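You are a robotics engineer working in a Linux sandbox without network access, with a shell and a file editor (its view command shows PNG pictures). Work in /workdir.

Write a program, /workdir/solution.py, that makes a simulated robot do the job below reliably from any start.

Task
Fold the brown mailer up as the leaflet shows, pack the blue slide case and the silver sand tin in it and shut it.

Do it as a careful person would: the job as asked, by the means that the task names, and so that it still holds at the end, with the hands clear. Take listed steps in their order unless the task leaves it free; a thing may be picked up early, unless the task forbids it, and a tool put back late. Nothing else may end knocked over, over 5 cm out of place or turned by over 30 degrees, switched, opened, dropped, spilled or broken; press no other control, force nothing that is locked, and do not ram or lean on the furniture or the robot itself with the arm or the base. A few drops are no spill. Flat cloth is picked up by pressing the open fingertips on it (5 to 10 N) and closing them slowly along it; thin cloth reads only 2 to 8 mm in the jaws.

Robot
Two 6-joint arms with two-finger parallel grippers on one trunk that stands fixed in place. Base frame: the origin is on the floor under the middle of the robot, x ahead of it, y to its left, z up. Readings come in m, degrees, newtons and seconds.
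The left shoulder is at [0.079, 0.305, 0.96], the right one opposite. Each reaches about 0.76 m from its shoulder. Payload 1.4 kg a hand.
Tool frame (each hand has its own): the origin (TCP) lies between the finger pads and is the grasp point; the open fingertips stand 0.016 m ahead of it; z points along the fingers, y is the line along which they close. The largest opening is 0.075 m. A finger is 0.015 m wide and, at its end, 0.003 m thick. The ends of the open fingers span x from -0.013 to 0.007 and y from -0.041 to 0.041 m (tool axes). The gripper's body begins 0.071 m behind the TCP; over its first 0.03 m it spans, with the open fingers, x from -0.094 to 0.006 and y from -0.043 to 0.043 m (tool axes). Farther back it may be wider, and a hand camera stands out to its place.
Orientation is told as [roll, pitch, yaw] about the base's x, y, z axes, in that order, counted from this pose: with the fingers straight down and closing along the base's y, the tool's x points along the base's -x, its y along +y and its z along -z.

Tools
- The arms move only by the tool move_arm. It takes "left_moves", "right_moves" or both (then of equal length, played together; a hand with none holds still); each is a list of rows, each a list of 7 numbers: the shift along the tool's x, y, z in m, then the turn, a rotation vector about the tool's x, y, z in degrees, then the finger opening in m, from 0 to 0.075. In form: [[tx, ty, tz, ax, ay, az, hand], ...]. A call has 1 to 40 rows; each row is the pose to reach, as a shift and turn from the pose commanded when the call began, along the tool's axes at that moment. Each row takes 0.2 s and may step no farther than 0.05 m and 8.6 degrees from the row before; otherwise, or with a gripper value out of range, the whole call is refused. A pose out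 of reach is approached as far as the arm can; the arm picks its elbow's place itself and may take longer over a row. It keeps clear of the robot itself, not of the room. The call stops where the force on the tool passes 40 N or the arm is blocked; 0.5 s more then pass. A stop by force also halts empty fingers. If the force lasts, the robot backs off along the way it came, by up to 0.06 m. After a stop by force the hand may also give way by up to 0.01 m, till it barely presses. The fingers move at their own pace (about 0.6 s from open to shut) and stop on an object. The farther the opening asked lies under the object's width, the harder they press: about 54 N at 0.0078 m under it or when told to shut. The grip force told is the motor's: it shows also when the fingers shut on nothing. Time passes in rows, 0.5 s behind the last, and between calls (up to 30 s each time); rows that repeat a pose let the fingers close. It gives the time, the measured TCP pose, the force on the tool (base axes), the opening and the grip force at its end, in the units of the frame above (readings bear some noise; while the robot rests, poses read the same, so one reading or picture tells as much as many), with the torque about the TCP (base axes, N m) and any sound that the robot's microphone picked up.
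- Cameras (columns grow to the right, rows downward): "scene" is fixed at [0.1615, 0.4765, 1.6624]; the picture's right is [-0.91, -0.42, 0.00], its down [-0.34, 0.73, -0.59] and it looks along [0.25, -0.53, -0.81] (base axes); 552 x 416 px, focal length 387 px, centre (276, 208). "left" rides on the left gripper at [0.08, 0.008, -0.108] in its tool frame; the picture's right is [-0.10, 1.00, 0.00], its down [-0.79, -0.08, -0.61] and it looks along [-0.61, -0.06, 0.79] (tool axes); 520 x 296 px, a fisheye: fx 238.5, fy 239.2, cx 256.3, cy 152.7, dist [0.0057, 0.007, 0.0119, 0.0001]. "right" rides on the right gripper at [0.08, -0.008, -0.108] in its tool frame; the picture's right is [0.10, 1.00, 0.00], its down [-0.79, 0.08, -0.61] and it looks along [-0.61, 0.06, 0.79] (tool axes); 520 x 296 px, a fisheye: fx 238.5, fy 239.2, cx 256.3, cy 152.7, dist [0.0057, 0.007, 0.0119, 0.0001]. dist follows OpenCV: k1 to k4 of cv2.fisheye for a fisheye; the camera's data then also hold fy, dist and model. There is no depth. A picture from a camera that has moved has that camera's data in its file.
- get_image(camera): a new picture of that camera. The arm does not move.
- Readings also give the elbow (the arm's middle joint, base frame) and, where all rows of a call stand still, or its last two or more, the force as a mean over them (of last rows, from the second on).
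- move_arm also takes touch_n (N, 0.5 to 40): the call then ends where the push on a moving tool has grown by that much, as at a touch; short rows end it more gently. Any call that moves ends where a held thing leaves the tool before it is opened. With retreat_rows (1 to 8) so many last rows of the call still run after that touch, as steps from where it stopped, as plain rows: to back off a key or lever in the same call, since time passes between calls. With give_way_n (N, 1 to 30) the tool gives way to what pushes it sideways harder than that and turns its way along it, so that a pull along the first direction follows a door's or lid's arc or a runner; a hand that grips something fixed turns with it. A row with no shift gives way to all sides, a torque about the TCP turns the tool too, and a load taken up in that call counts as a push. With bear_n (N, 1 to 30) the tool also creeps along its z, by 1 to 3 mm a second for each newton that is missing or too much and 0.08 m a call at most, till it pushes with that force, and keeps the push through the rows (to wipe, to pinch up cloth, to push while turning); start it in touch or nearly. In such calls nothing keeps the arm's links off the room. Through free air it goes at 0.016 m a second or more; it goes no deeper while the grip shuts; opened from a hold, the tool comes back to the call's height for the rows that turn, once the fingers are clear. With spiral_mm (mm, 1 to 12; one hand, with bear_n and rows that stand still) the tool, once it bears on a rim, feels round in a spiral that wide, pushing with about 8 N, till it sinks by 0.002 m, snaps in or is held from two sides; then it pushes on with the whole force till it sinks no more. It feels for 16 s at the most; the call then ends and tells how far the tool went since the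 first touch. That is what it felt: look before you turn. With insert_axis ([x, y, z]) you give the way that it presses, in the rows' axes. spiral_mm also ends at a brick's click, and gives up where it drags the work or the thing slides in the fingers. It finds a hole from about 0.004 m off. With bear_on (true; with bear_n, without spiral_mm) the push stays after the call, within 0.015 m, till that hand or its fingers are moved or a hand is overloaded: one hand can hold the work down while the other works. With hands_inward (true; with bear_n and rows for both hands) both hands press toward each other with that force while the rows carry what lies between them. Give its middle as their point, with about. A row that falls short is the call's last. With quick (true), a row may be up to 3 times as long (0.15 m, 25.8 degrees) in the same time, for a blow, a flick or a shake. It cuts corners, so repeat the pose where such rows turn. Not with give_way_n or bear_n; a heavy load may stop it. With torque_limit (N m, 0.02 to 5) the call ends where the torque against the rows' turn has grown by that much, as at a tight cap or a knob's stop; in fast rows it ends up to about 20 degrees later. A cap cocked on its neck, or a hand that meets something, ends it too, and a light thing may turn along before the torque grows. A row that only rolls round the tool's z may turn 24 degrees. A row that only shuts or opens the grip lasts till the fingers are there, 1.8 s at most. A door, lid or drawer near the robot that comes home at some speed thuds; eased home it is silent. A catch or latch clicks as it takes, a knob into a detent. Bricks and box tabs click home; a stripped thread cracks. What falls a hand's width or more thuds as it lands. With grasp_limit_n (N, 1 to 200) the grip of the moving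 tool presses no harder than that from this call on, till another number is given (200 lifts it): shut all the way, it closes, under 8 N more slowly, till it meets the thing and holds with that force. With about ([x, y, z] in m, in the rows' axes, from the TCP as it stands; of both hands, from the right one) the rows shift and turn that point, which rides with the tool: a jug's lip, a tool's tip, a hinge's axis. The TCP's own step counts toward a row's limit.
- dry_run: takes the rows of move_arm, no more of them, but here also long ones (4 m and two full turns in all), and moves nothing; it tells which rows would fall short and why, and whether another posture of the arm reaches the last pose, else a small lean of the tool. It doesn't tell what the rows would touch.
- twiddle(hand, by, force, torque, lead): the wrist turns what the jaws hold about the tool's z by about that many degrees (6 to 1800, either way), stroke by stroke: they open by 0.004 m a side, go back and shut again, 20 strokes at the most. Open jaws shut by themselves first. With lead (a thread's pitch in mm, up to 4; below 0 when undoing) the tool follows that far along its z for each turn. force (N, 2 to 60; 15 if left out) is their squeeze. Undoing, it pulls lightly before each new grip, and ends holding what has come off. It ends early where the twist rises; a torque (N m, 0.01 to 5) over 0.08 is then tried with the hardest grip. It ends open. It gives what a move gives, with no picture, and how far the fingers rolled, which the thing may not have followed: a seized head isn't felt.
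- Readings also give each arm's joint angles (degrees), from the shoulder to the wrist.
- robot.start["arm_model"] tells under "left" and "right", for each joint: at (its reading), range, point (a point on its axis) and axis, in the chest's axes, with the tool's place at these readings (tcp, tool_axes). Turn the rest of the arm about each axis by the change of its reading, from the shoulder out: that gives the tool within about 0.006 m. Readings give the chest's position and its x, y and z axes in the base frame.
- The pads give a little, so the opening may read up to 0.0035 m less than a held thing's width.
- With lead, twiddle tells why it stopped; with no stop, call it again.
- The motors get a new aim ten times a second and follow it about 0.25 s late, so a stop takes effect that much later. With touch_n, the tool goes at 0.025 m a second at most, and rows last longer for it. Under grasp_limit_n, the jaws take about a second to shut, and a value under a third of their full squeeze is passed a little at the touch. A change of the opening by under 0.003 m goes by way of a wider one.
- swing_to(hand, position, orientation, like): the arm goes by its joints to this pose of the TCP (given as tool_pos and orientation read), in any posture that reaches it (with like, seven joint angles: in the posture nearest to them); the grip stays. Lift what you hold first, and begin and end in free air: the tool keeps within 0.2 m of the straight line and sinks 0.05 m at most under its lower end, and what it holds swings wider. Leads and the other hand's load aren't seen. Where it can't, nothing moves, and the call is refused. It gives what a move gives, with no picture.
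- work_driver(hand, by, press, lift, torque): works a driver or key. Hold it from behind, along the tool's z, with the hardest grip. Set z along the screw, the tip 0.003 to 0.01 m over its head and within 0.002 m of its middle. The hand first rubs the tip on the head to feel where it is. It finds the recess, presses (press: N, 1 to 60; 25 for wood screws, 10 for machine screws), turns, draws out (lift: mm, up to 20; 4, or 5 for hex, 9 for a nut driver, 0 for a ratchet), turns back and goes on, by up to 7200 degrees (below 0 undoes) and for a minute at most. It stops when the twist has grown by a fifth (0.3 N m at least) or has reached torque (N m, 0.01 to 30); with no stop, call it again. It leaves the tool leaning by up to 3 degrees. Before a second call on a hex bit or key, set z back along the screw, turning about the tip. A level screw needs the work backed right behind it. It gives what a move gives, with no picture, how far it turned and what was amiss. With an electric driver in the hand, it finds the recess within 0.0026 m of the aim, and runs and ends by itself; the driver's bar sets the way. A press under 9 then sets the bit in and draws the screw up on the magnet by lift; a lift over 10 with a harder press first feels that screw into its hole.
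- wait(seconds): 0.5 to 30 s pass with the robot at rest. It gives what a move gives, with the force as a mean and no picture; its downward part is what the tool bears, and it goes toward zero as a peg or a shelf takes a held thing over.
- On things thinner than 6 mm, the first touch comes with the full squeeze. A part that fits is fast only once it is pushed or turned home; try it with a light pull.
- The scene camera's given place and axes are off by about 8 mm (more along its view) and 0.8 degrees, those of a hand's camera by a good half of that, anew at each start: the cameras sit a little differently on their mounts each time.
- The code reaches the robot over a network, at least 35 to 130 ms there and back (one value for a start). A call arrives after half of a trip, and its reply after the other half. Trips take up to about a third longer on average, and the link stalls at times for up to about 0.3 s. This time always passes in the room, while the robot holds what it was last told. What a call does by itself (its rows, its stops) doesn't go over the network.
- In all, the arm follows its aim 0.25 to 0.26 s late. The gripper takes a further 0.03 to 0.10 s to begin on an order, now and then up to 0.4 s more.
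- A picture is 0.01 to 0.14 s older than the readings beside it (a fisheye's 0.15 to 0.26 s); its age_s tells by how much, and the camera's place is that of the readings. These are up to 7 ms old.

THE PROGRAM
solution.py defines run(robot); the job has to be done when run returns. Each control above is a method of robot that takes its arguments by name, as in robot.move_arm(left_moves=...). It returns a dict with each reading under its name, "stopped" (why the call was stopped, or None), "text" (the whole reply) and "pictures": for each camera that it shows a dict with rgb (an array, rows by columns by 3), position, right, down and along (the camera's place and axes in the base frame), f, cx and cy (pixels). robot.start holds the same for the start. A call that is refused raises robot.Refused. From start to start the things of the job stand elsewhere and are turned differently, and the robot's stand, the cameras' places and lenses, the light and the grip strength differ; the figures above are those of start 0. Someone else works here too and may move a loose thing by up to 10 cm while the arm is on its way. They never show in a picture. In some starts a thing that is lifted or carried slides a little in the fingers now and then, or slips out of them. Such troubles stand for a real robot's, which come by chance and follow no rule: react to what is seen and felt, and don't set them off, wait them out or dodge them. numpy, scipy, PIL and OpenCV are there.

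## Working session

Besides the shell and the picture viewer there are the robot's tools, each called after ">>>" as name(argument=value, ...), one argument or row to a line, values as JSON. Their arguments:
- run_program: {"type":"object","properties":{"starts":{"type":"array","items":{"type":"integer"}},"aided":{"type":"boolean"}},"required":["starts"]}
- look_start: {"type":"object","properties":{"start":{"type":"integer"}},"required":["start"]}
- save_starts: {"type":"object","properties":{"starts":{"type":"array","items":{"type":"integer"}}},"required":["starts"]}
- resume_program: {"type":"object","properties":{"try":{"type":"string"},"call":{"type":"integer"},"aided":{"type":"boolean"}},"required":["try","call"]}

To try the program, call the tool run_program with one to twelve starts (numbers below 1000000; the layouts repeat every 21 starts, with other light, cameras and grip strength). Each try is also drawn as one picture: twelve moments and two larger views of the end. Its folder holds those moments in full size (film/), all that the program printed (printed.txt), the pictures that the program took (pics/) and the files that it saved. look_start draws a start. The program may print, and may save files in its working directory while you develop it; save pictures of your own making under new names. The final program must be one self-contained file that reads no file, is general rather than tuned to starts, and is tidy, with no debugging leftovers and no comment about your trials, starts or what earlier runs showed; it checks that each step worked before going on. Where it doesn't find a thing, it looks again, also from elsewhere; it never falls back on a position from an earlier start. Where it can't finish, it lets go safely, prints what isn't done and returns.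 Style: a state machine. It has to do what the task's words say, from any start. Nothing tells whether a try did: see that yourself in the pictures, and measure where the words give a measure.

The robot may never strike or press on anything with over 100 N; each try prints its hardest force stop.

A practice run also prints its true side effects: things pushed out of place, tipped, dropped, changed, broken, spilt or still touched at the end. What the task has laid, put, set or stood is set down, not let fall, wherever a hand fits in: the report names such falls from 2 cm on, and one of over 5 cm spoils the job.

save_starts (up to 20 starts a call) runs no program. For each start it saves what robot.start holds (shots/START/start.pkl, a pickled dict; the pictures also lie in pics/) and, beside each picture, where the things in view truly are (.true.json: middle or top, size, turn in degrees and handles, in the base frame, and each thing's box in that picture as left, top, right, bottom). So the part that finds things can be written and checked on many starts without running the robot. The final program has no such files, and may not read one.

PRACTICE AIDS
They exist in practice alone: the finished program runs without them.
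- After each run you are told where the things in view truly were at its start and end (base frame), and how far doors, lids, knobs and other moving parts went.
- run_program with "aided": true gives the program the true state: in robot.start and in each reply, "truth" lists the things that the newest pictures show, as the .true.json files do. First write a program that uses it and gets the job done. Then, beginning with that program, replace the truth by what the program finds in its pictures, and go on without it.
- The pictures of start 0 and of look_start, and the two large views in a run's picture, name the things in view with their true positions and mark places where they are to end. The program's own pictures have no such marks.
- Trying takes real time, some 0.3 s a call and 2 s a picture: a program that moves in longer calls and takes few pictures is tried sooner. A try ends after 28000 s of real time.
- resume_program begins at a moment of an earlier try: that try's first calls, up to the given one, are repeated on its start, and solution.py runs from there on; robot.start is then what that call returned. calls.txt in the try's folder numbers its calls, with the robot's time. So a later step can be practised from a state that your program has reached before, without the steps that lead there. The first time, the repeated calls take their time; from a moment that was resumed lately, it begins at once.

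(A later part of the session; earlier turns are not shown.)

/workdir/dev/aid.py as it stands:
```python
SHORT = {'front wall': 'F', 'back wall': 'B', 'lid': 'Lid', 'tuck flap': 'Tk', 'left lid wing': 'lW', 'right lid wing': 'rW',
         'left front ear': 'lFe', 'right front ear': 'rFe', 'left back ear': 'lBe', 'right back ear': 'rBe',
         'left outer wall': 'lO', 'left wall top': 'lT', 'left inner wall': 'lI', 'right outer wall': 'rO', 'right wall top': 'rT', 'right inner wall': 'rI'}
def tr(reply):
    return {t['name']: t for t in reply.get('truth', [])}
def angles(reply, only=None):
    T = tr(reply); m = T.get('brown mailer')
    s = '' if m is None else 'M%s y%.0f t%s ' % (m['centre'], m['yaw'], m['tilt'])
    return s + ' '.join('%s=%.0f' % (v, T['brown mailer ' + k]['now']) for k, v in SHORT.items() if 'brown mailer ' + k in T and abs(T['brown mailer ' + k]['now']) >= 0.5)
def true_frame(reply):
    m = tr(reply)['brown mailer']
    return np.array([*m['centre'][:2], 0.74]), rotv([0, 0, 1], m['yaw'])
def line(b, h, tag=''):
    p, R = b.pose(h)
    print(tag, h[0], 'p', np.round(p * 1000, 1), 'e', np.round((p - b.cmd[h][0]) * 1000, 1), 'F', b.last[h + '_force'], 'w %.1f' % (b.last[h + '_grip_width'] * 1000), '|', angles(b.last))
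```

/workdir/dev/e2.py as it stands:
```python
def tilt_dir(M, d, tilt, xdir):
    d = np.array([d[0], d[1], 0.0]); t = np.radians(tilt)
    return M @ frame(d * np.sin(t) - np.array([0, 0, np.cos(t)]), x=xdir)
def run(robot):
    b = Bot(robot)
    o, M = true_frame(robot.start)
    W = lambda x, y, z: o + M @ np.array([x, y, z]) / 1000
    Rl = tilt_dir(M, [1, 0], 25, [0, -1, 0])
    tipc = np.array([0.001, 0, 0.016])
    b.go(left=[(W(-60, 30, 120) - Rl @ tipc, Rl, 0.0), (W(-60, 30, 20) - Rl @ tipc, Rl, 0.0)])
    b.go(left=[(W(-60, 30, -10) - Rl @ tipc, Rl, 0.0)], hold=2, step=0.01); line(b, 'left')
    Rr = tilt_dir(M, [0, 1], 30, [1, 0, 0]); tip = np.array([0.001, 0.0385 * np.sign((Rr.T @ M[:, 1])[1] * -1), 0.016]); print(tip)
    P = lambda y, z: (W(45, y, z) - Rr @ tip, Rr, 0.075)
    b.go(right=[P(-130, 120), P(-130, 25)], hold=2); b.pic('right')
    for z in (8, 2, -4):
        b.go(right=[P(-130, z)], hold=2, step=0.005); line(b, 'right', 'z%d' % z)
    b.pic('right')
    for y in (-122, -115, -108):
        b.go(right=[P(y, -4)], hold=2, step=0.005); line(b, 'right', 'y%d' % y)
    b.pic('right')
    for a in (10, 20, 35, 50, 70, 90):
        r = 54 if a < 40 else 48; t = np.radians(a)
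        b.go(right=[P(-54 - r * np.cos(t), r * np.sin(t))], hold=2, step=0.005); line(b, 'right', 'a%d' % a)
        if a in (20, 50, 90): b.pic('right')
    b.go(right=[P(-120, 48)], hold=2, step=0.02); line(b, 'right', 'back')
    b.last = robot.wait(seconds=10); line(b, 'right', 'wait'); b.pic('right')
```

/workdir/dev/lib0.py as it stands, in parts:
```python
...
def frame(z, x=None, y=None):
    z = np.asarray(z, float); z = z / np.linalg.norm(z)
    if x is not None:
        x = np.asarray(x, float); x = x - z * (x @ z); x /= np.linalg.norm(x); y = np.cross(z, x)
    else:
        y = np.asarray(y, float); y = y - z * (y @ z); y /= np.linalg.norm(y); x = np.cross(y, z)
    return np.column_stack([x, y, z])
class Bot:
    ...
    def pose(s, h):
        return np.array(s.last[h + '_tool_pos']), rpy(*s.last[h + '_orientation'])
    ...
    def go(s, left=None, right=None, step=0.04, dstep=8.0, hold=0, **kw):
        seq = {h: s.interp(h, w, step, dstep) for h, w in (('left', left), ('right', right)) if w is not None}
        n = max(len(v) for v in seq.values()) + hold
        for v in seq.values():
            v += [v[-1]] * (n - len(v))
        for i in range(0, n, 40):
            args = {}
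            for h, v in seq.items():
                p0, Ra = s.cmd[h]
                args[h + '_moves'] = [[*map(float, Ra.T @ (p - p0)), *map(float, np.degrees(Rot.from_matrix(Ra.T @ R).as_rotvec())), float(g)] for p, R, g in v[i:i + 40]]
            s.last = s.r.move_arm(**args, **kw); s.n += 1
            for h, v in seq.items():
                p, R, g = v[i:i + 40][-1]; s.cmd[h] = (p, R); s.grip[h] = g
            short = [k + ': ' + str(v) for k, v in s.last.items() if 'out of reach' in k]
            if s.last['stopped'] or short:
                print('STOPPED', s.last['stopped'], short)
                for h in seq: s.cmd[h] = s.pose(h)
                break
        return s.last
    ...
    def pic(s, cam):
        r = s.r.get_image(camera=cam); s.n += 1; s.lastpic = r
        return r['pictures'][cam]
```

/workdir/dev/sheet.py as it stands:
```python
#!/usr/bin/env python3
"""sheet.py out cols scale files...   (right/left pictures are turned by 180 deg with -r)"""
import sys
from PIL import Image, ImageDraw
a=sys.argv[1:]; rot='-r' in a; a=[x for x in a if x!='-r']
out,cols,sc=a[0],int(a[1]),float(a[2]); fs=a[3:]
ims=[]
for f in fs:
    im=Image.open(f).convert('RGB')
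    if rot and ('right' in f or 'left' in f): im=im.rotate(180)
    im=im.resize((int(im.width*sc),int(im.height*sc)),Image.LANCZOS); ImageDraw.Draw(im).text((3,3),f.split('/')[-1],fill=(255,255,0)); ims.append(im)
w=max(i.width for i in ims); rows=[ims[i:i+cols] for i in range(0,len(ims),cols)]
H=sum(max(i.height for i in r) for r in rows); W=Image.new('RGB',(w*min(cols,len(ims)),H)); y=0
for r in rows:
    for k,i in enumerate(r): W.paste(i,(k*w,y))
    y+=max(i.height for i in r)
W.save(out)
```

>>> run_program(
  starts=[14],
  aided=true,
)

```text
start 14: the program ran to its end; ended at 40 s after 24 calls; force stops 0; side effects: sample mailer is still touched; picture: runs/006_start14/film.png
truly, at the start (base frame, m): brown mailer middle [0.417, -0.004, 0.741], turned -84.0 degrees; blue slide case middle [0.497, 0.274, 0.749], turned 174.0 degrees; brown mailer inside top [0.421, -0.004, 0.743], turned -84.0 degrees; silver sand tin middle [0.624, -0.222, 0.749], turned -44.0 degrees; brown mailer right inner wall middle [0.437, -0.192, 0.741], turned to 0.0 degrees (shut 90.0, open 0.0); brown mailer left inner wall middle [0.397, 0.184, 0.741], turned to 0.0 degrees (shut 90.0, open 0.0); brown mailer right wall top middle [0.434, -0.158, 0.741], turned to 0.0 degrees (shut 90.0, open 0.0); brown mailer left wall top middle [0.4, 0.15, 0.741], turned to 0.0 degrees (shut 90.0, open 0.0); brown mailer right front ear middle [0.345, -0.122, 0.741], turned to -0.0 degrees (shut 90.0, open 0.0)
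truly, at the end (base frame, m): brown mailer middle [0.418, -0.008, 0.741], turned -83.0 degrees; blue slide case middle [0.497, 0.274, 0.749], turned 174.0 degrees; brown mailer inside top [0.422, -0.008, 0.743], turned -83.0 degrees; silver sand tin middle [0.624, -0.222, 0.749], turned -44.0 degrees; brown mailer left outer wall middle [0.404, 0.111, 0.742], turned to 0.0 degrees (shut 90.0, open 0.0); brown mailer left back ear middle [0.488, 0.11, 0.742], turned to 0.0 degrees (shut 90.0, open 0.0); brown mailer back wall middle [0.503, 0.002, 0.742], turned to 0.0 degrees (shut 90.0, open 0.0); brown mailer left wall top middle [0.399, 0.145, 0.742], turned to -0.0 degrees (shut 90.0, open 0.0); brown mailer front wall middle [0.333, -0.018, 0.742], turned to -0.0 degrees (shut 90.0, open 0.0); brown mailer right front ear middle [0.347, -0.126, 0.742], turned to 0.1 degrees (shut 90.0, open 0.0); brown mailer left inner wall middle [0.395, 0.179, 0.742], turned to -0.0 degrees (shut 90.0, open 0.0); brown mailer left front ear middle [0.321, 0.09, 0.742], turned to 0.4 degrees (shut 90.0, open 0.0); brown mailer left lid wing middle [0.574, 0.111, 0.742], turned to 0.0 degrees (shut 90.0, open 0.0); brown mailer right outer wall middle [0.432, -0.127, 0.742], turned to 0.2 degrees (shut 90.0, open 0.0); brown mailer lid middle [0.586, 0.012, 0.742], turned to -0.0 degrees (shut 90.0, open 0.0); brown mailer right wall top middle [0.436, -0.162, 0.742], turned to -0.0 degrees (shut 90.0, open 0.0)
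truly, parts that move: brown mailer right inner wall turns from 90 (shut) to 0 (open) degrees: 0 at the start, 0 to 0 on the way, 0 at the end; brown mailer left inner wall turns from 90 (shut) to 0 (open) degrees: 0 at the start, 0 to 0 on the way, -0 at the end; brown mailer right wall top turns from 90 (shut) to 0 (open) degrees: 0 at the start, 0 to 0 on the way, -0 at the end; brown mailer left wall top turns from 90 (shut) to 0 (open) degrees: 0 at the start, 0 to 0 on the way, -0 at the end; brown mailer right front ear turns from 90 (shut) to 0 (open) degrees: -0 at the start, -0 to 0.1 on the way, 0.1 at the end; brown mailer left outer wall turns from 90 (shut) to 0 (open) degrees: -0 at the start, -0 to -0 on the way, 0 at the end; brown mailer left back ear turns from 90 (shut) to 0 (open) degrees: 0 at the start, 0 to 0 on the way, 0 at the end; brown mailer back wall turns from 90 (shut) to 0 (open) degrees: -0 at the start, -0 to -0 on the way, 0 at the end
 l p [440.4  64.  757.3] e [-0.5 -1.6 12.8] F [-1.5, 7.1, 19.5] w 0.1 | M[0.417, -0.005, 0.741] y-84 t0 
[0.001  0.0385 0.016 ]
z8 r p [317.7 -58.1 781.3] e [0.2 0.6 0.2] F [-0.1, 0.4, 1.0] w 75.2 | M[0.417, -0.006, 0.741] y-84 t0 
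z2 r p [318.  -58.4 775. ] e [ 0.5  0.3 -0.1] F [0.5, -1.0, 3.4] w 75.2 | M[0.417, -0.006, 0.741] y-84 t0 
z-4 r p [318.2 -59.3 773. ] e [ 0.7 -0.6  3.9] F [-5.4, -0.5, 14.5] w 74.8 | M[0.417, -0.006, 0.741] y-84 t0 
y-122 r p [319.9 -59.7 772. ] e [-5.6 -1.8  2.9] F [-12.0, 0.3, 21.8] w 74.5 | M[0.417, -0.006, 0.741] y-84 t0 
y-115 r p [321.7 -60.2 770.8] e [-10.7  -3.1   1.7] F [-15.8, 1.9, 28.0] w 74.6 | M[0.417, -0.006, 0.741] y-84 t0 
y-108 r p [323.1 -60.5 769.8] e [-16.3  -4.1   0.7] F [-18.8, 2.3, 32.7] w 74.6 | M[0.417, -0.006, 0.741] y-84 t0 
a10 r p [337.8 -57.1 780.3] e [-2.4 -0.8 -2.2] F [1.1, 2.6, -0.6] w 74.6 | M[0.418, -0.007, 0.741] y-83 t0 
a20 r p [342.2 -55.4 790.1] e [-0.4  0.7 -1.5] F [-0.1, 0.0, -1.4] w 74.6 | M[0.418, -0.007, 0.741] y-83 t0 
a35 r p [349.6 -55.4 803. ] e [ 0.5 -0.  -1.1] F [0.8, -0.3, -1.4] w 74.6 | M[0.418, -0.007, 0.741] y-83 t0 
a50 r p [363.1 -53.5 810.4] e [0.7 0.5 0.5] F [-1.9, -1.5, 1.5] w 74.6 | M[0.418, -0.007, 0.741] y-83 t0 
a70 r p [377.3 -52.7 818.5] e [ 0.5 -0.2  0.3] F [-2.0, -2.3, 1.0] w 74.6 | M[0.418, -0.007, 0.741] y-83 t0 
a90 r p [394.2 -50.3 821.4] e [1.1 0.5 0.3] F [-2.1, -1.3, 0.9] w 74.6 | M[0.418, -0.008, 0.741] y-83 t0 
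back r p [328.5 -57.5 820.1] e [ 1.   0.2 -1. ] F [2.0, 1.7, -1.6] w 74.6 | M[0.418, -0.008, 0.741] y-83 t0 
wait r p [328.5 -57.6 820.2] e [ 1.   0.1 -0.9] F [0.7, 0.7, -0.9] w 74.6 | M[0.418, -0.008, 0.741] y-83 t0
```

```bash
cd /workdir/runs/006_start14/pics; python3 /workdir/dev/sheet.py /workdir/pics/a.png 2 1.3 -r $(ls *_right.png | sed -n 2,5p)
```

```text
(no output)
```

View /workdir/pics/a.png

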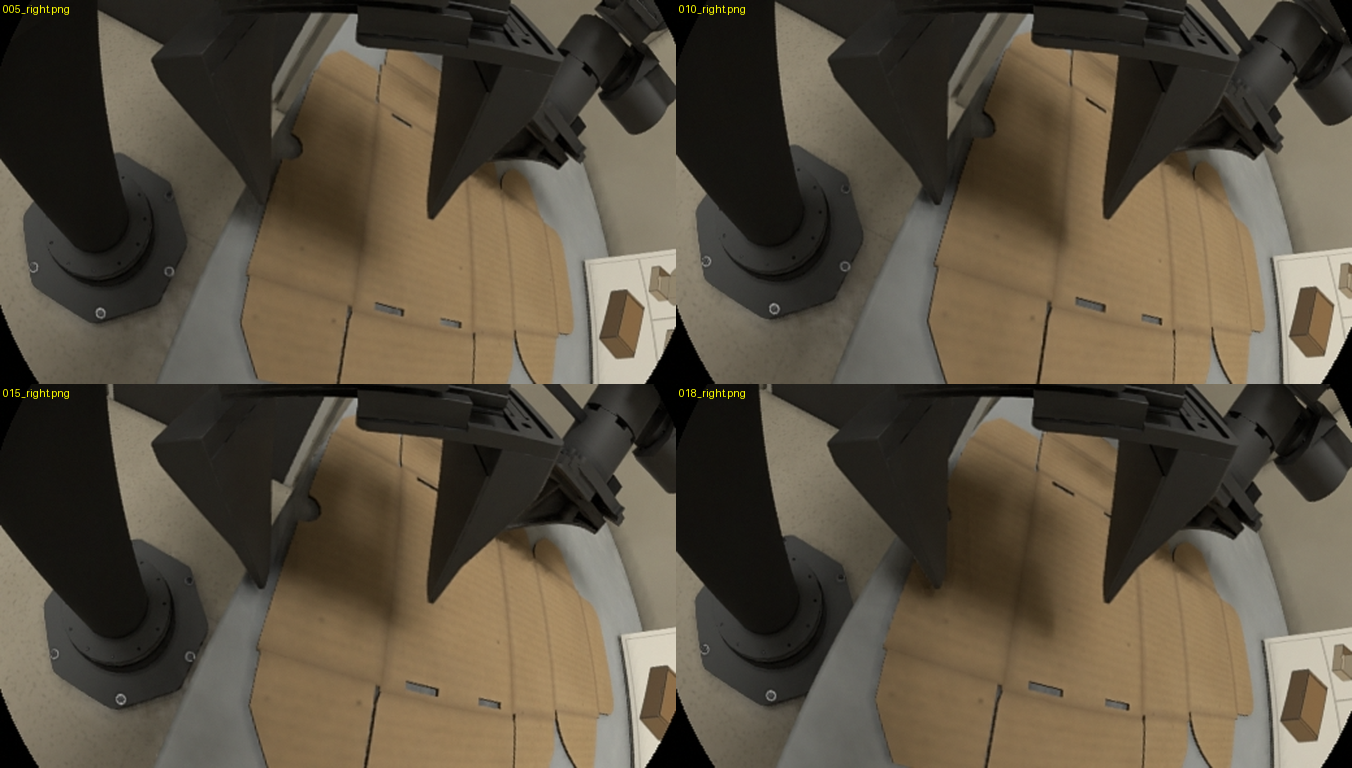

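```bash
cd /workdir/dev && python3 - <<'E'
s=open('e2.py').read()
i=s.index("    b.go(right=[P(-130, 120)")
s=s[:i]+'''    b.go(right=[P(-128, 120), P(-128, 15)], hold=2); line(b, 'right', 'above')
    b.go(right=[P(-128, -10)], step=0.002, touch_n=3); print(b.last['text'][:900]); line(b, 'right', 'touch')
    b.go(right=[(None,)], hold=2); line(b, 'right', 'still')
    z0 = (b.pose('right')[0] + b.pose('right')[1] @ tip - o)[2] * 1000; print('z0', z0)
    b.go(right=[P(-128, z0 + 1)], hold=2); line(b, 'right', 'hover')
    for y in (-124, -120, -116, -112, -108):
        b.go(right=[P(y, z0 + 1)], hold=1, step=0.005); line(b, 'right', 'y%d' % y)
    b.pic('right')
    for a in (5, 10, 20, 35, 50, 70, 90):
        r = 54 if a < 40 else 48; t = np.radians(a)
        b.go(right=[P(-54 - r * np.cos(t), z0 + r * np.sin(t))], hold=2, step=0.005); line(b, 'right', 'a%d' % a)
        if a in (20, 50, 90): b.pic('right')
    b.go(right=[P(-120, 48)], hold=2, step=0.02); line(b, 'right', 'back')
    b.last = robot.wait(seconds=10); line(b, 'right', 'wait'); b.pic('right')
'''
open('e2.py','w').write(s)
E
cat lib0.py kin.py cam.py aid.py e2.py > ../solution.py
```

```text
(no output)
```

>>> run_program(
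  starts=[14],
  aided=true,
)

```text
start 14: the program ran to its end; ended at 42 s after 25 calls; force stops 0; side effects: sample mailer is still touched; picture: runs/007_start14/film.png
truly, at the start (base frame, m): brown mailer middle [0.417, -0.004, 0.741], turned -84.0 degrees; blue slide case middle [0.497, 0.274, 0.749], turned 174.0 degrees; brown mailer inside top [0.421, -0.004, 0.743], turned -84.0 degrees; silver sand tin middle [0.624, -0.222, 0.749], turned -44.0 degrees; brown mailer right inner wall middle [0.437, -0.192, 0.741], turned to 0.0 degrees (shut 90.0, open 0.0); brown mailer left inner wall middle [0.397, 0.184, 0.741], turned to 0.0 degrees (shut 90.0, open 0.0); brown mailer right wall top middle [0.434, -0.158, 0.741], turned to 0.0 degrees (shut 90.0, open 0.0); brown mailer left wall top middle [0.4, 0.15, 0.741], turned to 0.0 degrees (shut 90.0, open 0.0); brown mailer right front ear middle [0.345, -0.122, 0.741], turned to -0.0 degrees (shut 90.0, open 0.0)
truly, at the end (base frame, m): brown mailer middle [0.422, -0.008, 0.741], turned -81.0 degrees; blue slide case middle [0.497, 0.274, 0.749], turned 174.0 degrees; brown mailer inside top [0.426, -0.008, 0.743], turned -81.0 degrees; silver sand tin middle [0.624, -0.222, 0.749], turned -44.0 degrees; brown mailer left outer wall middle [0.404, 0.11, 0.741], turned to 0.0 degrees (shut 90.0, open 0.0); brown mailer left back ear middle [0.489, 0.112, 0.742], turned to 0.0 degrees (shut 90.0, open 0.0); brown mailer back wall middle [0.507, 0.005, 0.741], turned to 0.0 degrees (shut 90.0, open 0.0); brown mailer front wall middle [0.338, -0.021, 0.742], turned to -0.0 degrees (shut 90.0, open 0.0); brown mailer left wall top middle [0.399, 0.145, 0.742],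 turned to -0.0 degrees (shut 90.0, open 0.0); brown mailer right front ear middle [0.355, -0.128, 0.742], turned to 0.0 degrees (shut 90.0, open 0.0); brown mailer left inner wall middle [0.394, 0.179, 0.742], turned to -0.0 degrees (shut 90.0, open 0.0); brown mailer left front ear middle [0.322, 0.087, 0.742], turned to 0.0 degrees (shut 90.0, open 0.0); brown mailer left lid wing middle [0.575, 0.116, 0.742], turned to 0.0 degrees (shut 90.0, open 0.0); brown mailer right outer wall middle [0.44, -0.127, 0.742], turned to 0.0 degrees (shut 90.0, open 0.0); brown mailer lid middle [0.589, 0.017, 0.742], turned to -0.0 degrees (shut 90.0, open 0.0); brown mailer right wall top middle [0.445, -0.161, 0.742], turned to 0.0 degrees (shut 90.0, open 0.0)
truly, parts that move: brown mailer right inner wall turns from 90 (shut) to 0 (open) degrees: 0 at the start, 0 to 0 on the way, 0 at the end; brown mailer left inner wall turns from 90 (shut) to 0 (open) degrees: 0 at the start, 0 to 0 on the way, -0 at the end; brown mailer right wall top turns from 90 (shut) to 0 (open) degrees: 0 at the start, 0 to 0 on the way, 0 at the end; brown mailer left wall top turns from 90 (shut) to 0 (open) degrees: 0 at the start, 0 to 0 on the way, -0 at the end; brown mailer right front ear turns from 90 (shut) to 0 (open) degrees: -0 at the start, -0 to -0 on the way, 0 at the end; brown mailer left outer wall turns from 90 (shut) to 0 (open) degrees: -0 at the start, -0 to -0 on the way, 0 at the end; brown mailer left back ear turns from 90 (shut) to 0 (open) degrees: 0 at the start, 0 to 0 on the way, 0 at the end; brown mailer back wall turns from 90 (shut) to 0 (open) degrees: -0 at the start, -0 to -0 on the way, 0 at the end
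0.2203, 1.1228]
right_tool_pos: [0.3196, -0.0582, 0.7744]
right_orientation: [-30.1, 0.1, 96.0]
right_force: [-1.3, 0.2, 0.6]
right_moment: [0.05, 0.06, 0.01]
right_grip_width: 0.0752
right_grasp_force: 0.0
right_joint angles: [58.2, 29.5, 0.0, 127.4, 3.5, 113.4, -42.0]
right_elbow: [0.1398, -0.1681, 1.1904]
right joints allow a turn about the tool's z of: [170.0, -70.0]
chest position: [-0.0001, 0.0, 0.9601]
chest axes: [[1.0, 0.0, 0.0], [0.0, 1.0, 0.0], [0.0, 0.0, 1.0]]
stopped in row 9 (right hand): the force on the tool changed by as much as was asked; the commanded pose now lies on the row's line, as far alon
touch r p [319.6 -58.2 774.4] e [0. 0. 0.] F [-1.3, 0.2, 0.6] w 75.2 | M[0.416, -0.007, 0.741] y-84 t0 
still r p [319.7 -58.2 774.4] e [0.1 0.  0. ] F [-0.3, -0.3, 0.8] w 75.2 | M[0.416, -0.007, 0.741] y-84 t0 
z0 1.2512097098287267
hover r p [320.  -58.5 774.6] e [ 0.5 -0.  -0.8] F [-0.7, 0.5, -0.5] w 75.2 | M[0.416, -0.007, 0.741] y-84 t0 
y-124 r p [323.4 -59.2 775.3] e [-0.1 -1.1 -0.1] F [-2.4, -1.1, 1.8] w 75.2 | M[0.416, -0.007, 0.742] y-84 t0 
y-120 r p [325.4 -60.  775. ] e [-2.1 -2.3 -0.4] F [-4.6, -2.2, 4.2] w 75.2 | M[0.417, -0.007, 0.742] y-83 t0 
y-116 r p [328.  -61.1 775. ] e [-3.4 -3.9 -0.4] F [-4.9, -2.4, 6.1] w 75.2 | M[0.418, -0.007, 0.742] y-83 t0 
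y-112 r p [330.5 -61.8 774.8] e [-4.9 -5.  -0.6] F [-7.8, -1.8, 8.1] w 75.2 | M[0.419, -0.008, 0.742] y-82 t0 
y-108 r p [334.  -63.2 774.5] e [-5.4 -6.8 -0.9] F [-7.9, -1.7, 9.4] w 75.2 | M[0.422, -0.008, 0.742] y-82 t0 
a5 r p [334.9 -62.9 776.1] e [-4.7 -6.5 -3. ] F [-0.9, 1.0, 0.8] w 75.2 | M[0.422, -0.008, 0.742] y-81 t0 
a10 r p [339.3 -58.3 781.2] e [-0.9 -2.  -2.5] F [-0.6, -0.4, -2.6] w 75.2 | M[0.422, -0.008, 0.742] y-81 t0 
a20 r p [342.5 -56.8 791.4] e [-0.1 -0.7 -1.4] F [0.0, 1.5, -2.5] w 75.2 | M[0.422, -0.008, 0.742] y-81 t0 
a35 r p [349.5 -56.  803.6] e [ 0.4 -0.6 -1.7] F [0.2, -0.2, -1.0] w 75.2 | M[0.422, -0.008, 0.742] y-81 t0 
a50 r p [363.1 -53.9 810.3] e [ 0.7  0.1 -0.8] F [-1.7, -2.1, 0.2] w 75.2 | M[0.422, -0.008, 0.742] y-81 t0 
a70 r p [377.7 -52.8 819.2] e [ 0.9 -0.3 -0.3] F [-0.6, -1.3, 0.9] w 75.2 | M[0.422, -0.008, 0.742] y-81 t0 
a90 r p [394.1 -51.6 822.1] e [ 1.  -0.8 -0.3] F [-2.2, -1.7, 0.1] w 75.2 | M[0.422, -0.008, 0.741] y-81 t0 
back r p [327.4 -57.7 819.5] e [-0.1 -0.  -1.6] F [1.4, 1.9, -1.3] w 75.2 | M[0.422, -0.008, 0.741] y-81 t0 
wait r p [327.3 -57.9 819.5] e [-0.2 -0.2 -1.6] F [1.2, 1.6, 0.1] w 75.2 | M[0.422, -0.008, 0.741] y-81 t0
```

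```bash
cd /workdir/dev && grep -a "stopped in row" ../runs/007_start14/printed.txt | cut -c1-600; python3 - <<'E'
s=open('e2.py').read()
i=s.index("    Rr = tilt_dir(M, [0, 1], 30")
s=s[:i]+'''    for k in range(1, 4):
        b.go(left=[(W(-60, 30 - 15 * k, -10) - Rl @ tipc, Rl, 0.0)], hold=1, step=0.005); line(b, 'left', 'drag')
    b.pic('left'); b.pic('scene')
    o, M = true_frame(b.last)
    Rr = tilt_dir(M, [0, 1], 30, [1, 0, 0]); tip = np.array([0.001, 0.0385, 0.016])
    P = lambda y, z: (W(45, y, z) - Rr @ tip, Rr, 0.075)
    b.go(right=[P(-135, 120), P(-135, 15), P(-135, -16)], hold=2); line(b, 'right', 'above')
    b.go(right=[P(-107, -16)], hold=2, step=0.01); line(b, 'right', 'under'); b.pic('right')
    for a in (-5, 0, 5, 10, 20, 35, 50, 70, 90):
        r = 52 if a < 40 else 48; t = np.radians(a)
        b.go(right=[P(-54 - r * np.cos(t), r * np.sin(t))], hold=2, step=0.005); line(b, 'right', 'a%d' % a)
        if a in (20, 50, 90): b.pic('right')
    b.go(right=[P(-120, 48)], hold=2, step=0.02); line(b, 'right', 'back')
    b.last = robot.wait(seconds=10); line(b, 'right', 'wait'); b.pic('right')
'''
open('e2.py','w').write(s)
s=open('lib0.py').read()
s=s.replace("print('STOPPED', s.last['stopped'], short)","print('STOPPED', s.last['stopped'], short); s.stoptext = s.last['text']")
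open('lib0.py','w').write(s)
E
cat lib0.py kin.py cam.py aid.py e2.py > ../solution.py
```

```text
STOPPED stopped in row 9 (right hand): the force on the tool changed by as much as was asked; the commanded pose now lies on the row's line, as far along as the tool got []
stopped in row 9 (right hand): the force on the tool changed by as much as was asked; the commanded pose now lies on the row's line, as far alon
```

>>> run_program(
  starts=[14],
  aided=true,
)

```text
start 14: the program ran to its end; ended at 41 s after 25 calls; force stops 0; side effects: sample mailer is still touched; picture: runs/008_start14/film.png
truly, at the start (base frame, m): brown mailer middle [0.417, -0.004, 0.741], turned -84.0 degrees; blue slide case middle [0.497, 0.274, 0.749], turned 174.0 degrees; brown mailer inside top [0.421, -0.004, 0.743], turned -84.0 degrees; silver sand tin middle [0.624, -0.222, 0.749], turned -44.0 degrees; brown mailer right inner wall middle [0.437, -0.192, 0.741], turned to 0.0 degrees (shut 90.0, open 0.0); brown mailer left inner wall middle [0.397, 0.184, 0.741], turned to 0.0 degrees (shut 90.0, open 0.0); brown mailer right wall top middle [0.434, -0.158, 0.741], turned to 0.0 degrees (shut 90.0, open 0.0); brown mailer left wall top middle [0.4, 0.15, 0.741], turned to 0.0 degrees (shut 90.0, open 0.0); brown mailer right front ear middle [0.345, -0.122, 0.741], turned to -0.0 degrees (shut 90.0, open 0.0)
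truly, at the end (base frame, m): brown mailer middle [0.403, -0.024, 0.741], turned -83.0 degrees; blue slide case middle [0.497, 0.274, 0.749], turned 174.0 degrees; brown mailer inside top [0.407, -0.023, 0.743], turned -83.0 degrees; silver sand tin middle [0.624, -0.222, 0.749], turned -44.0 degrees; brown mailer left outer wall middle [0.387, 0.095, 0.741], turned to 0.0 degrees (shut 90.0, open 0.0); brown mailer left back ear middle [0.472, 0.095, 0.742], turned to 0.1 degrees (shut 90.0, open 0.0); brown mailer left wall top middle [0.383, 0.13, 0.742], turned to -0.0 degrees (shut 90.0, open 0.0); brown mailer back wall middle [0.488, -0.013, 0.741], turned to 0.0 degrees (shut 90.0, open 0.0); brown mailer front wall middle [0.318, -0.035, 0.742], turned to -0.0 degrees (shut 90.0, open 0.0); brown mailer right front ear middle [0.334, -0.143, 0.742], turned to 0.0 degrees (shut 90.0, open 0.0); brown mailer left inner wall middle [0.378, 0.164, 0.742], turned to -0.0 degrees (shut 90.0, open 0.0); brown mailer left front ear middle [0.305, 0.073, 0.742], turned to 0.0 degrees (shut 90.0, open 0.0); brown mailer right outer wall middle [0.419, -0.143, 0.742], turned to 0.1 degrees (shut 90.0, open 0.0); brown mailer left lid wing middle [0.558, 0.098, 0.742], turned to 0.0 degrees (shut 90.0, open 0.0); brown mailer lid middle [0.571, -0.002, 0.742], turned to -0.0 degrees (shut 90.0, open 0.0); brown mailer right wall top middle [0.423, -0.177, 0.742], turned to -0.0 degrees (shut 90.0, open 0.0)
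truly, parts that move: brown mailer right inner wall turns from 90 (shut) to 0 (open) degrees: 0 at the start, 0 to 0 on the way, 0 at the end; brown mailer left inner wall turns from 90 (shut) to 0 (open) degrees: 0 at the start, 0 to 0 on the way, -0 at the end; brown mailer right wall top turns from 90 (shut) to 0 (open) degrees: 0 at the start, 0 to 0 on the way, -0 at the end; brown mailer left wall top turns from 90 (shut) to 0 (open) degrees: 0 at the start, 0 to 0 on the way, -0 at the end; brown mailer right front ear turns from 90 (shut) to 0 (open) degrees: -0 at the start, -0 to -0 on the way, 0 at the end; brown mailer left outer wall turns from 90 (shut) to 0 (open) degrees: -0 at the start, -0 to -0 on the way, 0 at the end; brown mailer left back ear turns from 90 (shut) to 0 (open) degrees: 0 at the start, 0 to 0.1 on the way, 0.1 at the end; brown mailer back wall turns from 90 (shut) to 0 (open) degrees: -0 at the start, -0 to -0 on the way, 0 at the end
 l p [440.4  64.  757.4] e [-0.5 -1.6 12.9] F [-1.8, 7.1, 19.4] w 0.1 | M[0.417, -0.005, 0.741] y-84 t0 
drag l p [437.   59.  757.9] e [11.1 -5.1 13.4] F [4.3, 6.4, 17.2] w 0.1 | M[0.416, -0.01, 0.741] y-83 t0 
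drag l p [430.2  53.6 758.5] e [19.2 -8.9 14. ] F [3.9, 5.5, 17.0] w 0.1 | M[0.412, -0.017, 0.741] y-83 t0 
drag l p [421.1  48.7 758.9] e [ 25.  -12.2  14.4] F [6.4, 4.6, 15.2] w 0.1 | M[0.405, -0.022, 0.741] y-83 t0 
above r p [301.3 -78.7 758.6] e [-0.2  0.3  1.5] F [-0.5, -0.4, 1.3] w 75.2 | M[0.404, -0.023, 0.741] y-83 t0 
under r p [311.  -81.3 749.3] e [-18.3  -5.7  -7.8] F [-12.2, -0.2, 10.2] w 75.2 | M[0.404, -0.023, 0.741] y-83 t0 
a-5 r p [311.4 -80.9 754.8] e [-19.1  -5.4 -13.8] F [-6.2, -0.5, -8.0] w 75.2 | M[0.404, -0.023, 0.741] y-83 t0 
a0 r p [311.2 -81.3 760.2] e [-19.1  -5.8 -12.9] F [-5.0, 0.0, -8.5] w 75.2 | M[0.404, -0.023, 0.741] y-83 t0 
a5 r p [311.3 -81.9 764.5] e [-19.2  -6.4 -13.1] F [-4.6, -1.4, -7.1] w 75.2 | M[0.404, -0.023, 0.741] y-83 t0 
a10 r p [311.6 -81.9 767.7] e [-19.5  -6.5 -14.4] F [-4.6, 0.4, -7.0] w 75.2 | M[0.404, -0.023, 0.741] y-83 t0 
a20 r p [331.3 -76.  788.4] e [-2.1 -0.9 -2.5] F [-0.1, -0.1, -2.2] w 75.2 | M[0.404, -0.023, 0.741] y-83 t0 
a35 r p [340.2 -73.7 801.5] e [ 0.6  0.7 -1.4] F [-0.1, 0.8, -1.8] w 75.2 | M[0.403, -0.023, 0.741] y-83 t0 
a50 r p [351.8 -72.9 809. ] e [ 0.5  0.  -0.9] F [-0.6, 0.4, -0.5] w 75.2 | M[0.403, -0.023, 0.741] y-83 t0 
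a70 r p [366.5 -71.5 818.1] e [ 0.9 -0.3 -0.1] F [-0.9, -1.2, 0.4] w 75.2 | M[0.403, -0.023, 0.741] y-83 t0 
a90 r p [383.1 -68.9 821.3] e [1.2 0.3 0.2] F [-1.7, -1.3, 0.7] w 75.2 | M[0.403, -0.024, 0.741] y-83 t0 
back r p [316.7 -77.8 818.9] e [ 0.3 -0.6 -2.2] F [1.5, 1.8, -1.1] w 75.2 | M[0.403, -0.024, 0.741] y-83 t0 
wait r p [316.6 -77.9 818.9] e [ 0.2 -0.7 -2.2] F [0.1, 1.4, -0.6] w 75.2 | M[0.403, -0.024, 0.741] y-83 t0
```

```bash
cd /workdir/dev && python3 - <<'E'
s=open('lib0.py').read()
s=s.replace("s.n = 0\n","s.n = 0; s.log = []\n")
s=s.replace("            short = [","            s.log.append(({k: v for k, v in s.last.items() if k not in ('pictures', 'text')}, dict(s.cmd)))\n            short = [")
s+='''    def save(s):
        pickle.dump(s.log, open('log.pkl', 'wb'))
    def servo(s, h, p, R, g=None, n=3, tol=0.0015, axes=(1, 1, 1), cap=0.03, **kw):
        for i in range(n):
            pm, Rm = s.pose(h); e = (p - pm) * np.array(axes)
            if np.linalg.norm(e) < tol: break
            c = s.cmd[h][0] + e; d = c - p; c = p + d * min(1, cap / max(np.linalg.norm(d), 1e-9))
            s.go(**{h: [(c, R, g)]}, step=0.008, **kw)
'''
open('lib0.py','w').write(s)
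s=open('e2.py').read()
i=s.index("    b.go(left=[(W(-60, 30, -10)")
s=s[:i]+'''    b.go(left=[(W(-60, 30, -5) - Rl @ tipc, Rl, 0.0)], hold=2, step=0.01); line(b, 'left')
    p0 = b.pose('left')[0]
    for k in range(1, 5):
        b.servo('left', p0 + [-0.012 * k, 0, 0], Rl, axes=(1, 1, 0), n=2, cap=0.05); line(b, 'left', 'drag')
    p0 = b.pose('left')[0]; b.go(left=[(p0 + [0, 0.006, -0.010],)]); line(b, 'left', 'relax')
    b.pic('left'); b.pic('scene')
    o, M = true_frame(b.last)
    Rr = tilt_dir(M, [0, 1], 30, [1, 0, 0]); tip = np.array([0.001, 0.0385, 0.016])
    P = lambda y, z: (W(45, y, z) - Rr @ tip, Rr, 0.075)
    b.go(right=[P(-135, 120), P(-135, 15), P(-135, -16)], hold=2); line(b, 'right', 'above')
    b.go(right=[P(-105, -16)], hold=2, step=0.01); line(b, 'right', 'under'); b.pic('right')
    for a in (-5, 0, 5, 10, 20, 35, 50, 70, 90):
        r = 50 if a < 40 else 48; t = np.radians(a)
        b.go(right=[P(-54 - r * np.cos(t), r * np.sin(t))], hold=2, step=0.005); line(b, 'right', 'a%d' % a)
        if a in (20, 50, 90): b.pic('right')
    b.go(right=[P(-120, 48)], hold=2, step=0.02); line(b, 'right', 'back')
    b.last = robot.wait(seconds=10); line(b, 'right', 'wait'); b.pic('right'); b.save()
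'''
open('e2.py','w').write(s)
E
cat lib0.py kin.py cam.py aid.py e2.py > ../solution.py
```

```text
(no output)
```

>>> run_program(
  starts=[14],
  aided=true,
)

```text
start 14: the program ran to its end; ended at 43 s after 29 calls; force stops 0; side effects: sample mailer is still touched; picture: runs/009_start14/film.png
truly, at the start (base frame, m): brown mailer middle [0.417, -0.004, 0.741], turned -84.0 degrees; blue slide case middle [0.497, 0.274, 0.749], turned 174.0 degrees; brown mailer inside top [0.421, -0.004, 0.743], turned -84.0 degrees; silver sand tin middle [0.624, -0.222, 0.749], turned -44.0 degrees; brown mailer right inner wall middle [0.437, -0.192, 0.741], turned to 0.0 degrees (shut 90.0, open 0.0); brown mailer left inner wall middle [0.397, 0.184, 0.741], turned to 0.0 degrees (shut 90.0, open 0.0); brown mailer right wall top middle [0.434, -0.158, 0.741], turned to 0.0 degrees (shut 90.0, open 0.0); brown mailer left wall top middle [0.4, 0.15, 0.741], turned to 0.0 degrees (shut 90.0, open 0.0); brown mailer right front ear middle [0.345, -0.122, 0.741], turned to -0.0 degrees (shut 90.0, open 0.0)
truly, at the end (base frame, m): brown mailer middle [0.397, -0.015, 0.741], turned -71.0 degrees; blue slide case middle [0.497, 0.274, 0.749], turned 174.0 degrees; brown mailer inside top [0.401, -0.014, 0.743], turned -71.0 degrees; silver sand tin middle [0.624, -0.222, 0.749], turned -44.0 degrees; brown mailer left outer wall middle [0.358, 0.099, 0.742], turned to 0.6 degrees (shut 90.0, open 0.0); brown mailer left back ear middle [0.442, 0.115, 0.742], turned to 1.3 degrees (shut 90.0, open 0.0); brown mailer front wall middle [0.318, -0.042, 0.75], turned to 15.2 degrees (shut 90.0, open 0.0); brown mailer left wall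 top middle [0.347, 0.132, 0.742], turned to 0.0 degrees (shut 90.0, open 0.0); brown mailer back wall middle [0.478, 0.013, 0.741], turned to 0.0 degrees (shut 90.0, open 0.0); brown mailer right front ear middle [0.354, -0.145, 0.749], turned to -0.0 degrees (shut 90.0, open 0.0); brown mailer left inner wall middle [0.336, 0.164, 0.742], turned to 0.0 degrees (shut 90.0, open 0.0); brown mailer left front ear middle [0.283, 0.061, 0.749], turned to -0.0 degrees (shut 90.0, open 0.0); brown mailer left lid wing middle [0.525, 0.135, 0.742], turned to 1.3 degrees (shut 90.0, open 0.0); brown mailer lid middle [0.558, 0.04, 0.742], turned to -0.0 degrees (shut 90.0, open 0.0); brown mailer right outer wall middle [0.436, -0.129, 0.742], turned to 0.1 degrees (shut 90.0, open 0.0); brown mailer right wall top middle [0.447, -0.162, 0.742], turned to 0.2 degrees (shut 90.0, open 0.0)
truly, parts that move: brown mailer right inner wall turns from 90 (shut) to 0 (open) degrees: 0 at the start, 0 to 0 on the way, 0 at the end; brown mailer left inner wall turns from 90 (shut) to 0 (open) degrees: 0 at the start, 0 to 0 on the way, 0 at the end; brown mailer right wall top turns from 90 (shut) to 0 (open) degrees: 0 at the start, 0 to 0.2 on the way, 0.2 at the end; brown mailer left wall top turns from 90 (shut) to 0 (open) degrees: 0 at the start, 0 to 0 on the way, 0 at the end; brown mailer right front ear turns from 90 (shut) to 0 (open) degrees: -0 at the start, -0 to -0 on the way, -0 at the end; brown mailer left outer wall turns from 90 (shut) to 0 (open) degrees: -0 at the start, -0 to 4.4 on the way, 0.6 at the end; brown mailer left back ear turns from 90 (shut) to 0 (open) degrees: 0 at the start, 0 to 3.7 on the way, 1.3 at the end; brown mailer back wall turns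 from 90 (shut) to 0 (open) degrees: -0 at the start, -0 to 5.1 on the way, 0 at the end
 l p [441.   64.2 758.5] e [ 0.1 -1.4  9. ] F [-3.4, 5.1, 13.7] w 0.1 | M[0.417, -0.005, 0.741] y-84 t0 
drag l p [435.5  61.2 759.5] e [15.9 -7.  10. ] F [6.1, 2.6, 11.7] w 0.1 | M[0.415, -0.008, 0.741] y-83 t0 
drag l p [415.4  62.3 759.6] e [ 19.2 -12.9  10.1] F [6.5, -1.6, 8.0] w 0.1 | M[0.398, -0.011, 0.741] y-82 t0 
drag l p [405.6  63.9 759.6] e [ 19.8 -13.2  10.1] F [5.4, -0.7, 7.6] w 0.1 | M[0.39, -0.01, 0.741] y-81 t0 
drag l p [393.9  64.7 759.8] e [ 20.7 -12.7  10.3] F [6.1, 0.1, 9.1] w 0.1 | M[0.38, -0.01, 0.741] y-81 t0 
relax l p [397.   63.6 758.7] e [ 3.1 -7.1  8.9] F [-1.9, 3.1, 11.2] w 0.1 | M[0.38, -0.01, 0.741] y-81 t0 
above r p [279.1 -69.4 758.1] e [0.5 1.2 1. ] F [-0.9, 0.4, 0.8] w 75.2 | M[0.38, -0.011, 0.741] y-81 t0 
under r p [303.8 -70.  754.9] e [-4.4 -4.1 -2.2] F [-2.5, -2.9, 1.3] w 75.2 | M[0.382, -0.011, 0.741] y-80 t0 
a-5 r p [305.5 -70.4 764.1] e [-3.9 -4.7 -4.6] F [-1.3, -0.6, -3.6] w 75.2 | M[0.383, -0.011, 0.742] y-79 t1 F=7 B=0
a0 r p [305.3 -69.6 769.1] e [-3.9 -3.8 -4. ] F [-1.3, 0.0, -4.2] w 75.2 | M[0.383, -0.011, 0.743] y-79 t1 F=8 B=1
a5 r p [305.1 -69.5 773.5] e [-4.3 -3.8 -4. ] F [-0.8, -0.8, -3.2] w 75.2 | M[0.383, -0.012, 0.744] y-79 t2 F=9 B=2 lW=1 lBe=1 lO=1
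a10 r p [305.3 -69.3 777.4] e [-4.6 -3.7 -4.4] F [-1.5, -0.9, -4.0] w 75.2 | M[0.383, -0.012, 0.745] y-79 t2 F=10 B=2 lW=1 lBe=1 lO=2
a20 r p [307.1 -69.7 785.3] e [-5.1 -4.4 -4.9] F [-1.6, -0.7, -5.4] w 75.2 | M[0.384, -0.012, 0.747] y-79 t3 F=12 B=3 lW=2 lBe=2 lO=3
a35 r p [311.4 -71.  795.5] e [-6.7 -6.7 -6.3] F [-0.6, 0.9, -4.8] w 75.2 | M[0.386, -0.013, 0.751] y-78 t5 F=15 B=4 lW=3 lBe=4 lO=4
a50 r p [318.1 -73.2 802.3] e [-10.  -10.4  -7.6] F [-2.9, -1.4, -4.2] w 75.2 | M[0.389, -0.013, 0.752] y-76 t6 F=19 B=5 lW=3 lBe=4 lO=4
a70 r p [329.  -75.5 811.2] e [-13.4 -15.   -7. ] F [-5.5, -5.2, -1.6] w 75.2 | M[0.392, -0.014, 0.752] y-74 t6 F=28 B=5 lW=3 lBe=4 lO=4
a90 r p [344.9 -77.6 814.8] e [-13.7 -19.7  -6.3] F [-5.0, -6.8, -0.7] w 75.2 | M[0.398, -0.016, 0.749] y-71 t5 F=39 B=4 lW=2 lBe=2 lO=3
back r p [292.8 -69.7 819.9] e [-0.6 -1.4 -1.2] F [1.1, 2.5, -1.2] w 75.2 | M[0.397, -0.015, 0.741] y-71 t0 F=15 lW=1 lBe=1 lO=1
wait r p [292.7 -69.8 819.9] e [-0.7 -1.5 -1.2] F [1.2, 0.8, -1.1] w 75.2 | M[0.397, -0.015, 0.741] y-71 t0 F=15 lW=1 lBe=1 lO=1
```

```bash
cd /workdir/dev
cat > e3.py <<'E'
def tilt_dir(M, d, tilt, xdir):
    d = np.array([d[0], d[1], 0.0]); t = np.radians(tilt)
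    return M @ frame(d * np.sin(t) - np.array([0, 0, np.cos(t)]), x=xdir)
def run(robot):
    b = Bot(robot)
    o, M = true_frame(robot.start)
    W = lambda x, y, z: o + M @ np.array([x, y, z]) / 1000
    Rl = tilt_dir(M, [1, 0], 20, [0, -1, 0])
    tipc = np.array([0.001, 0, 0.016])
    b.go(left=[(W(30, 0, 120) - Rl @ tipc, Rl, 0.0), (W(30, 0, 20) - Rl @ tipc, Rl, 0.0)])
    b.go(left=[(W(30, 0, -12) - Rl @ tipc, Rl, 0.0)], hold=2, step=0.01); line(b, 'left')
    for tilt, g, pre in ((10, 0.075, 12), (0, 0.0, 12), (20, 0.075, 12)):
        print('--- tilt', tilt, 'g', g)
        o, M = true_frame(b.last)
        Rr = tilt_dir(M, [-1, 0], tilt, [0, -1, 0]); tip = np.array([0.001, -g / 2 if g else 0.002, 0.016])
        P = lambda x, z: (W(x, 0, z) - Rr @ tip, Rr, g)
        now = lambda: (M.T @ (b.pose('right')[0] + b.pose('right')[1] @ tip - o) * 1000).round(1)
        b.go(right=[P(240, 70), P(240, 15)], hold=2)
        b.go(right=[P(240, -10)], step=0.002, touch_n=3); x0, y0, z0 = now(); print('touch', now())
        b.cmd['right'] = (P(240, z0)[0], Rr)
        b.go(right=[P(220 - pre, z0)], step=0.004, hold=1); line(b, 'right', 'push %s' % now()); b.pic('right')
        for z, dx in ((4, 1), (8, 2), (14, 4), (22, 7), (32, 12), (32, 25)):
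            b.go(right=[P(220 - pre - dx, z0 + z)], step=0.004); line(b, 'right', 'up%d %s' % (z, now()))
        b.pic('right')
        b.go(right=[P(245, 35)], step=0.02); line(b, 'right', 'back')
        if tr(b.last)['brown mailer right inner wall']['centre'][2] > 0.745: break
    b.save()
E
sed -i "s/print('STOPPED', s.last\['stopped'\], short)/print('STOPPED', (s.last['stopped'] or '')[:70], short)/" lib0.py
cat lib0.py kin.py cam.py aid.py e3.py > ../solution.py
```

```text
(no output)
```

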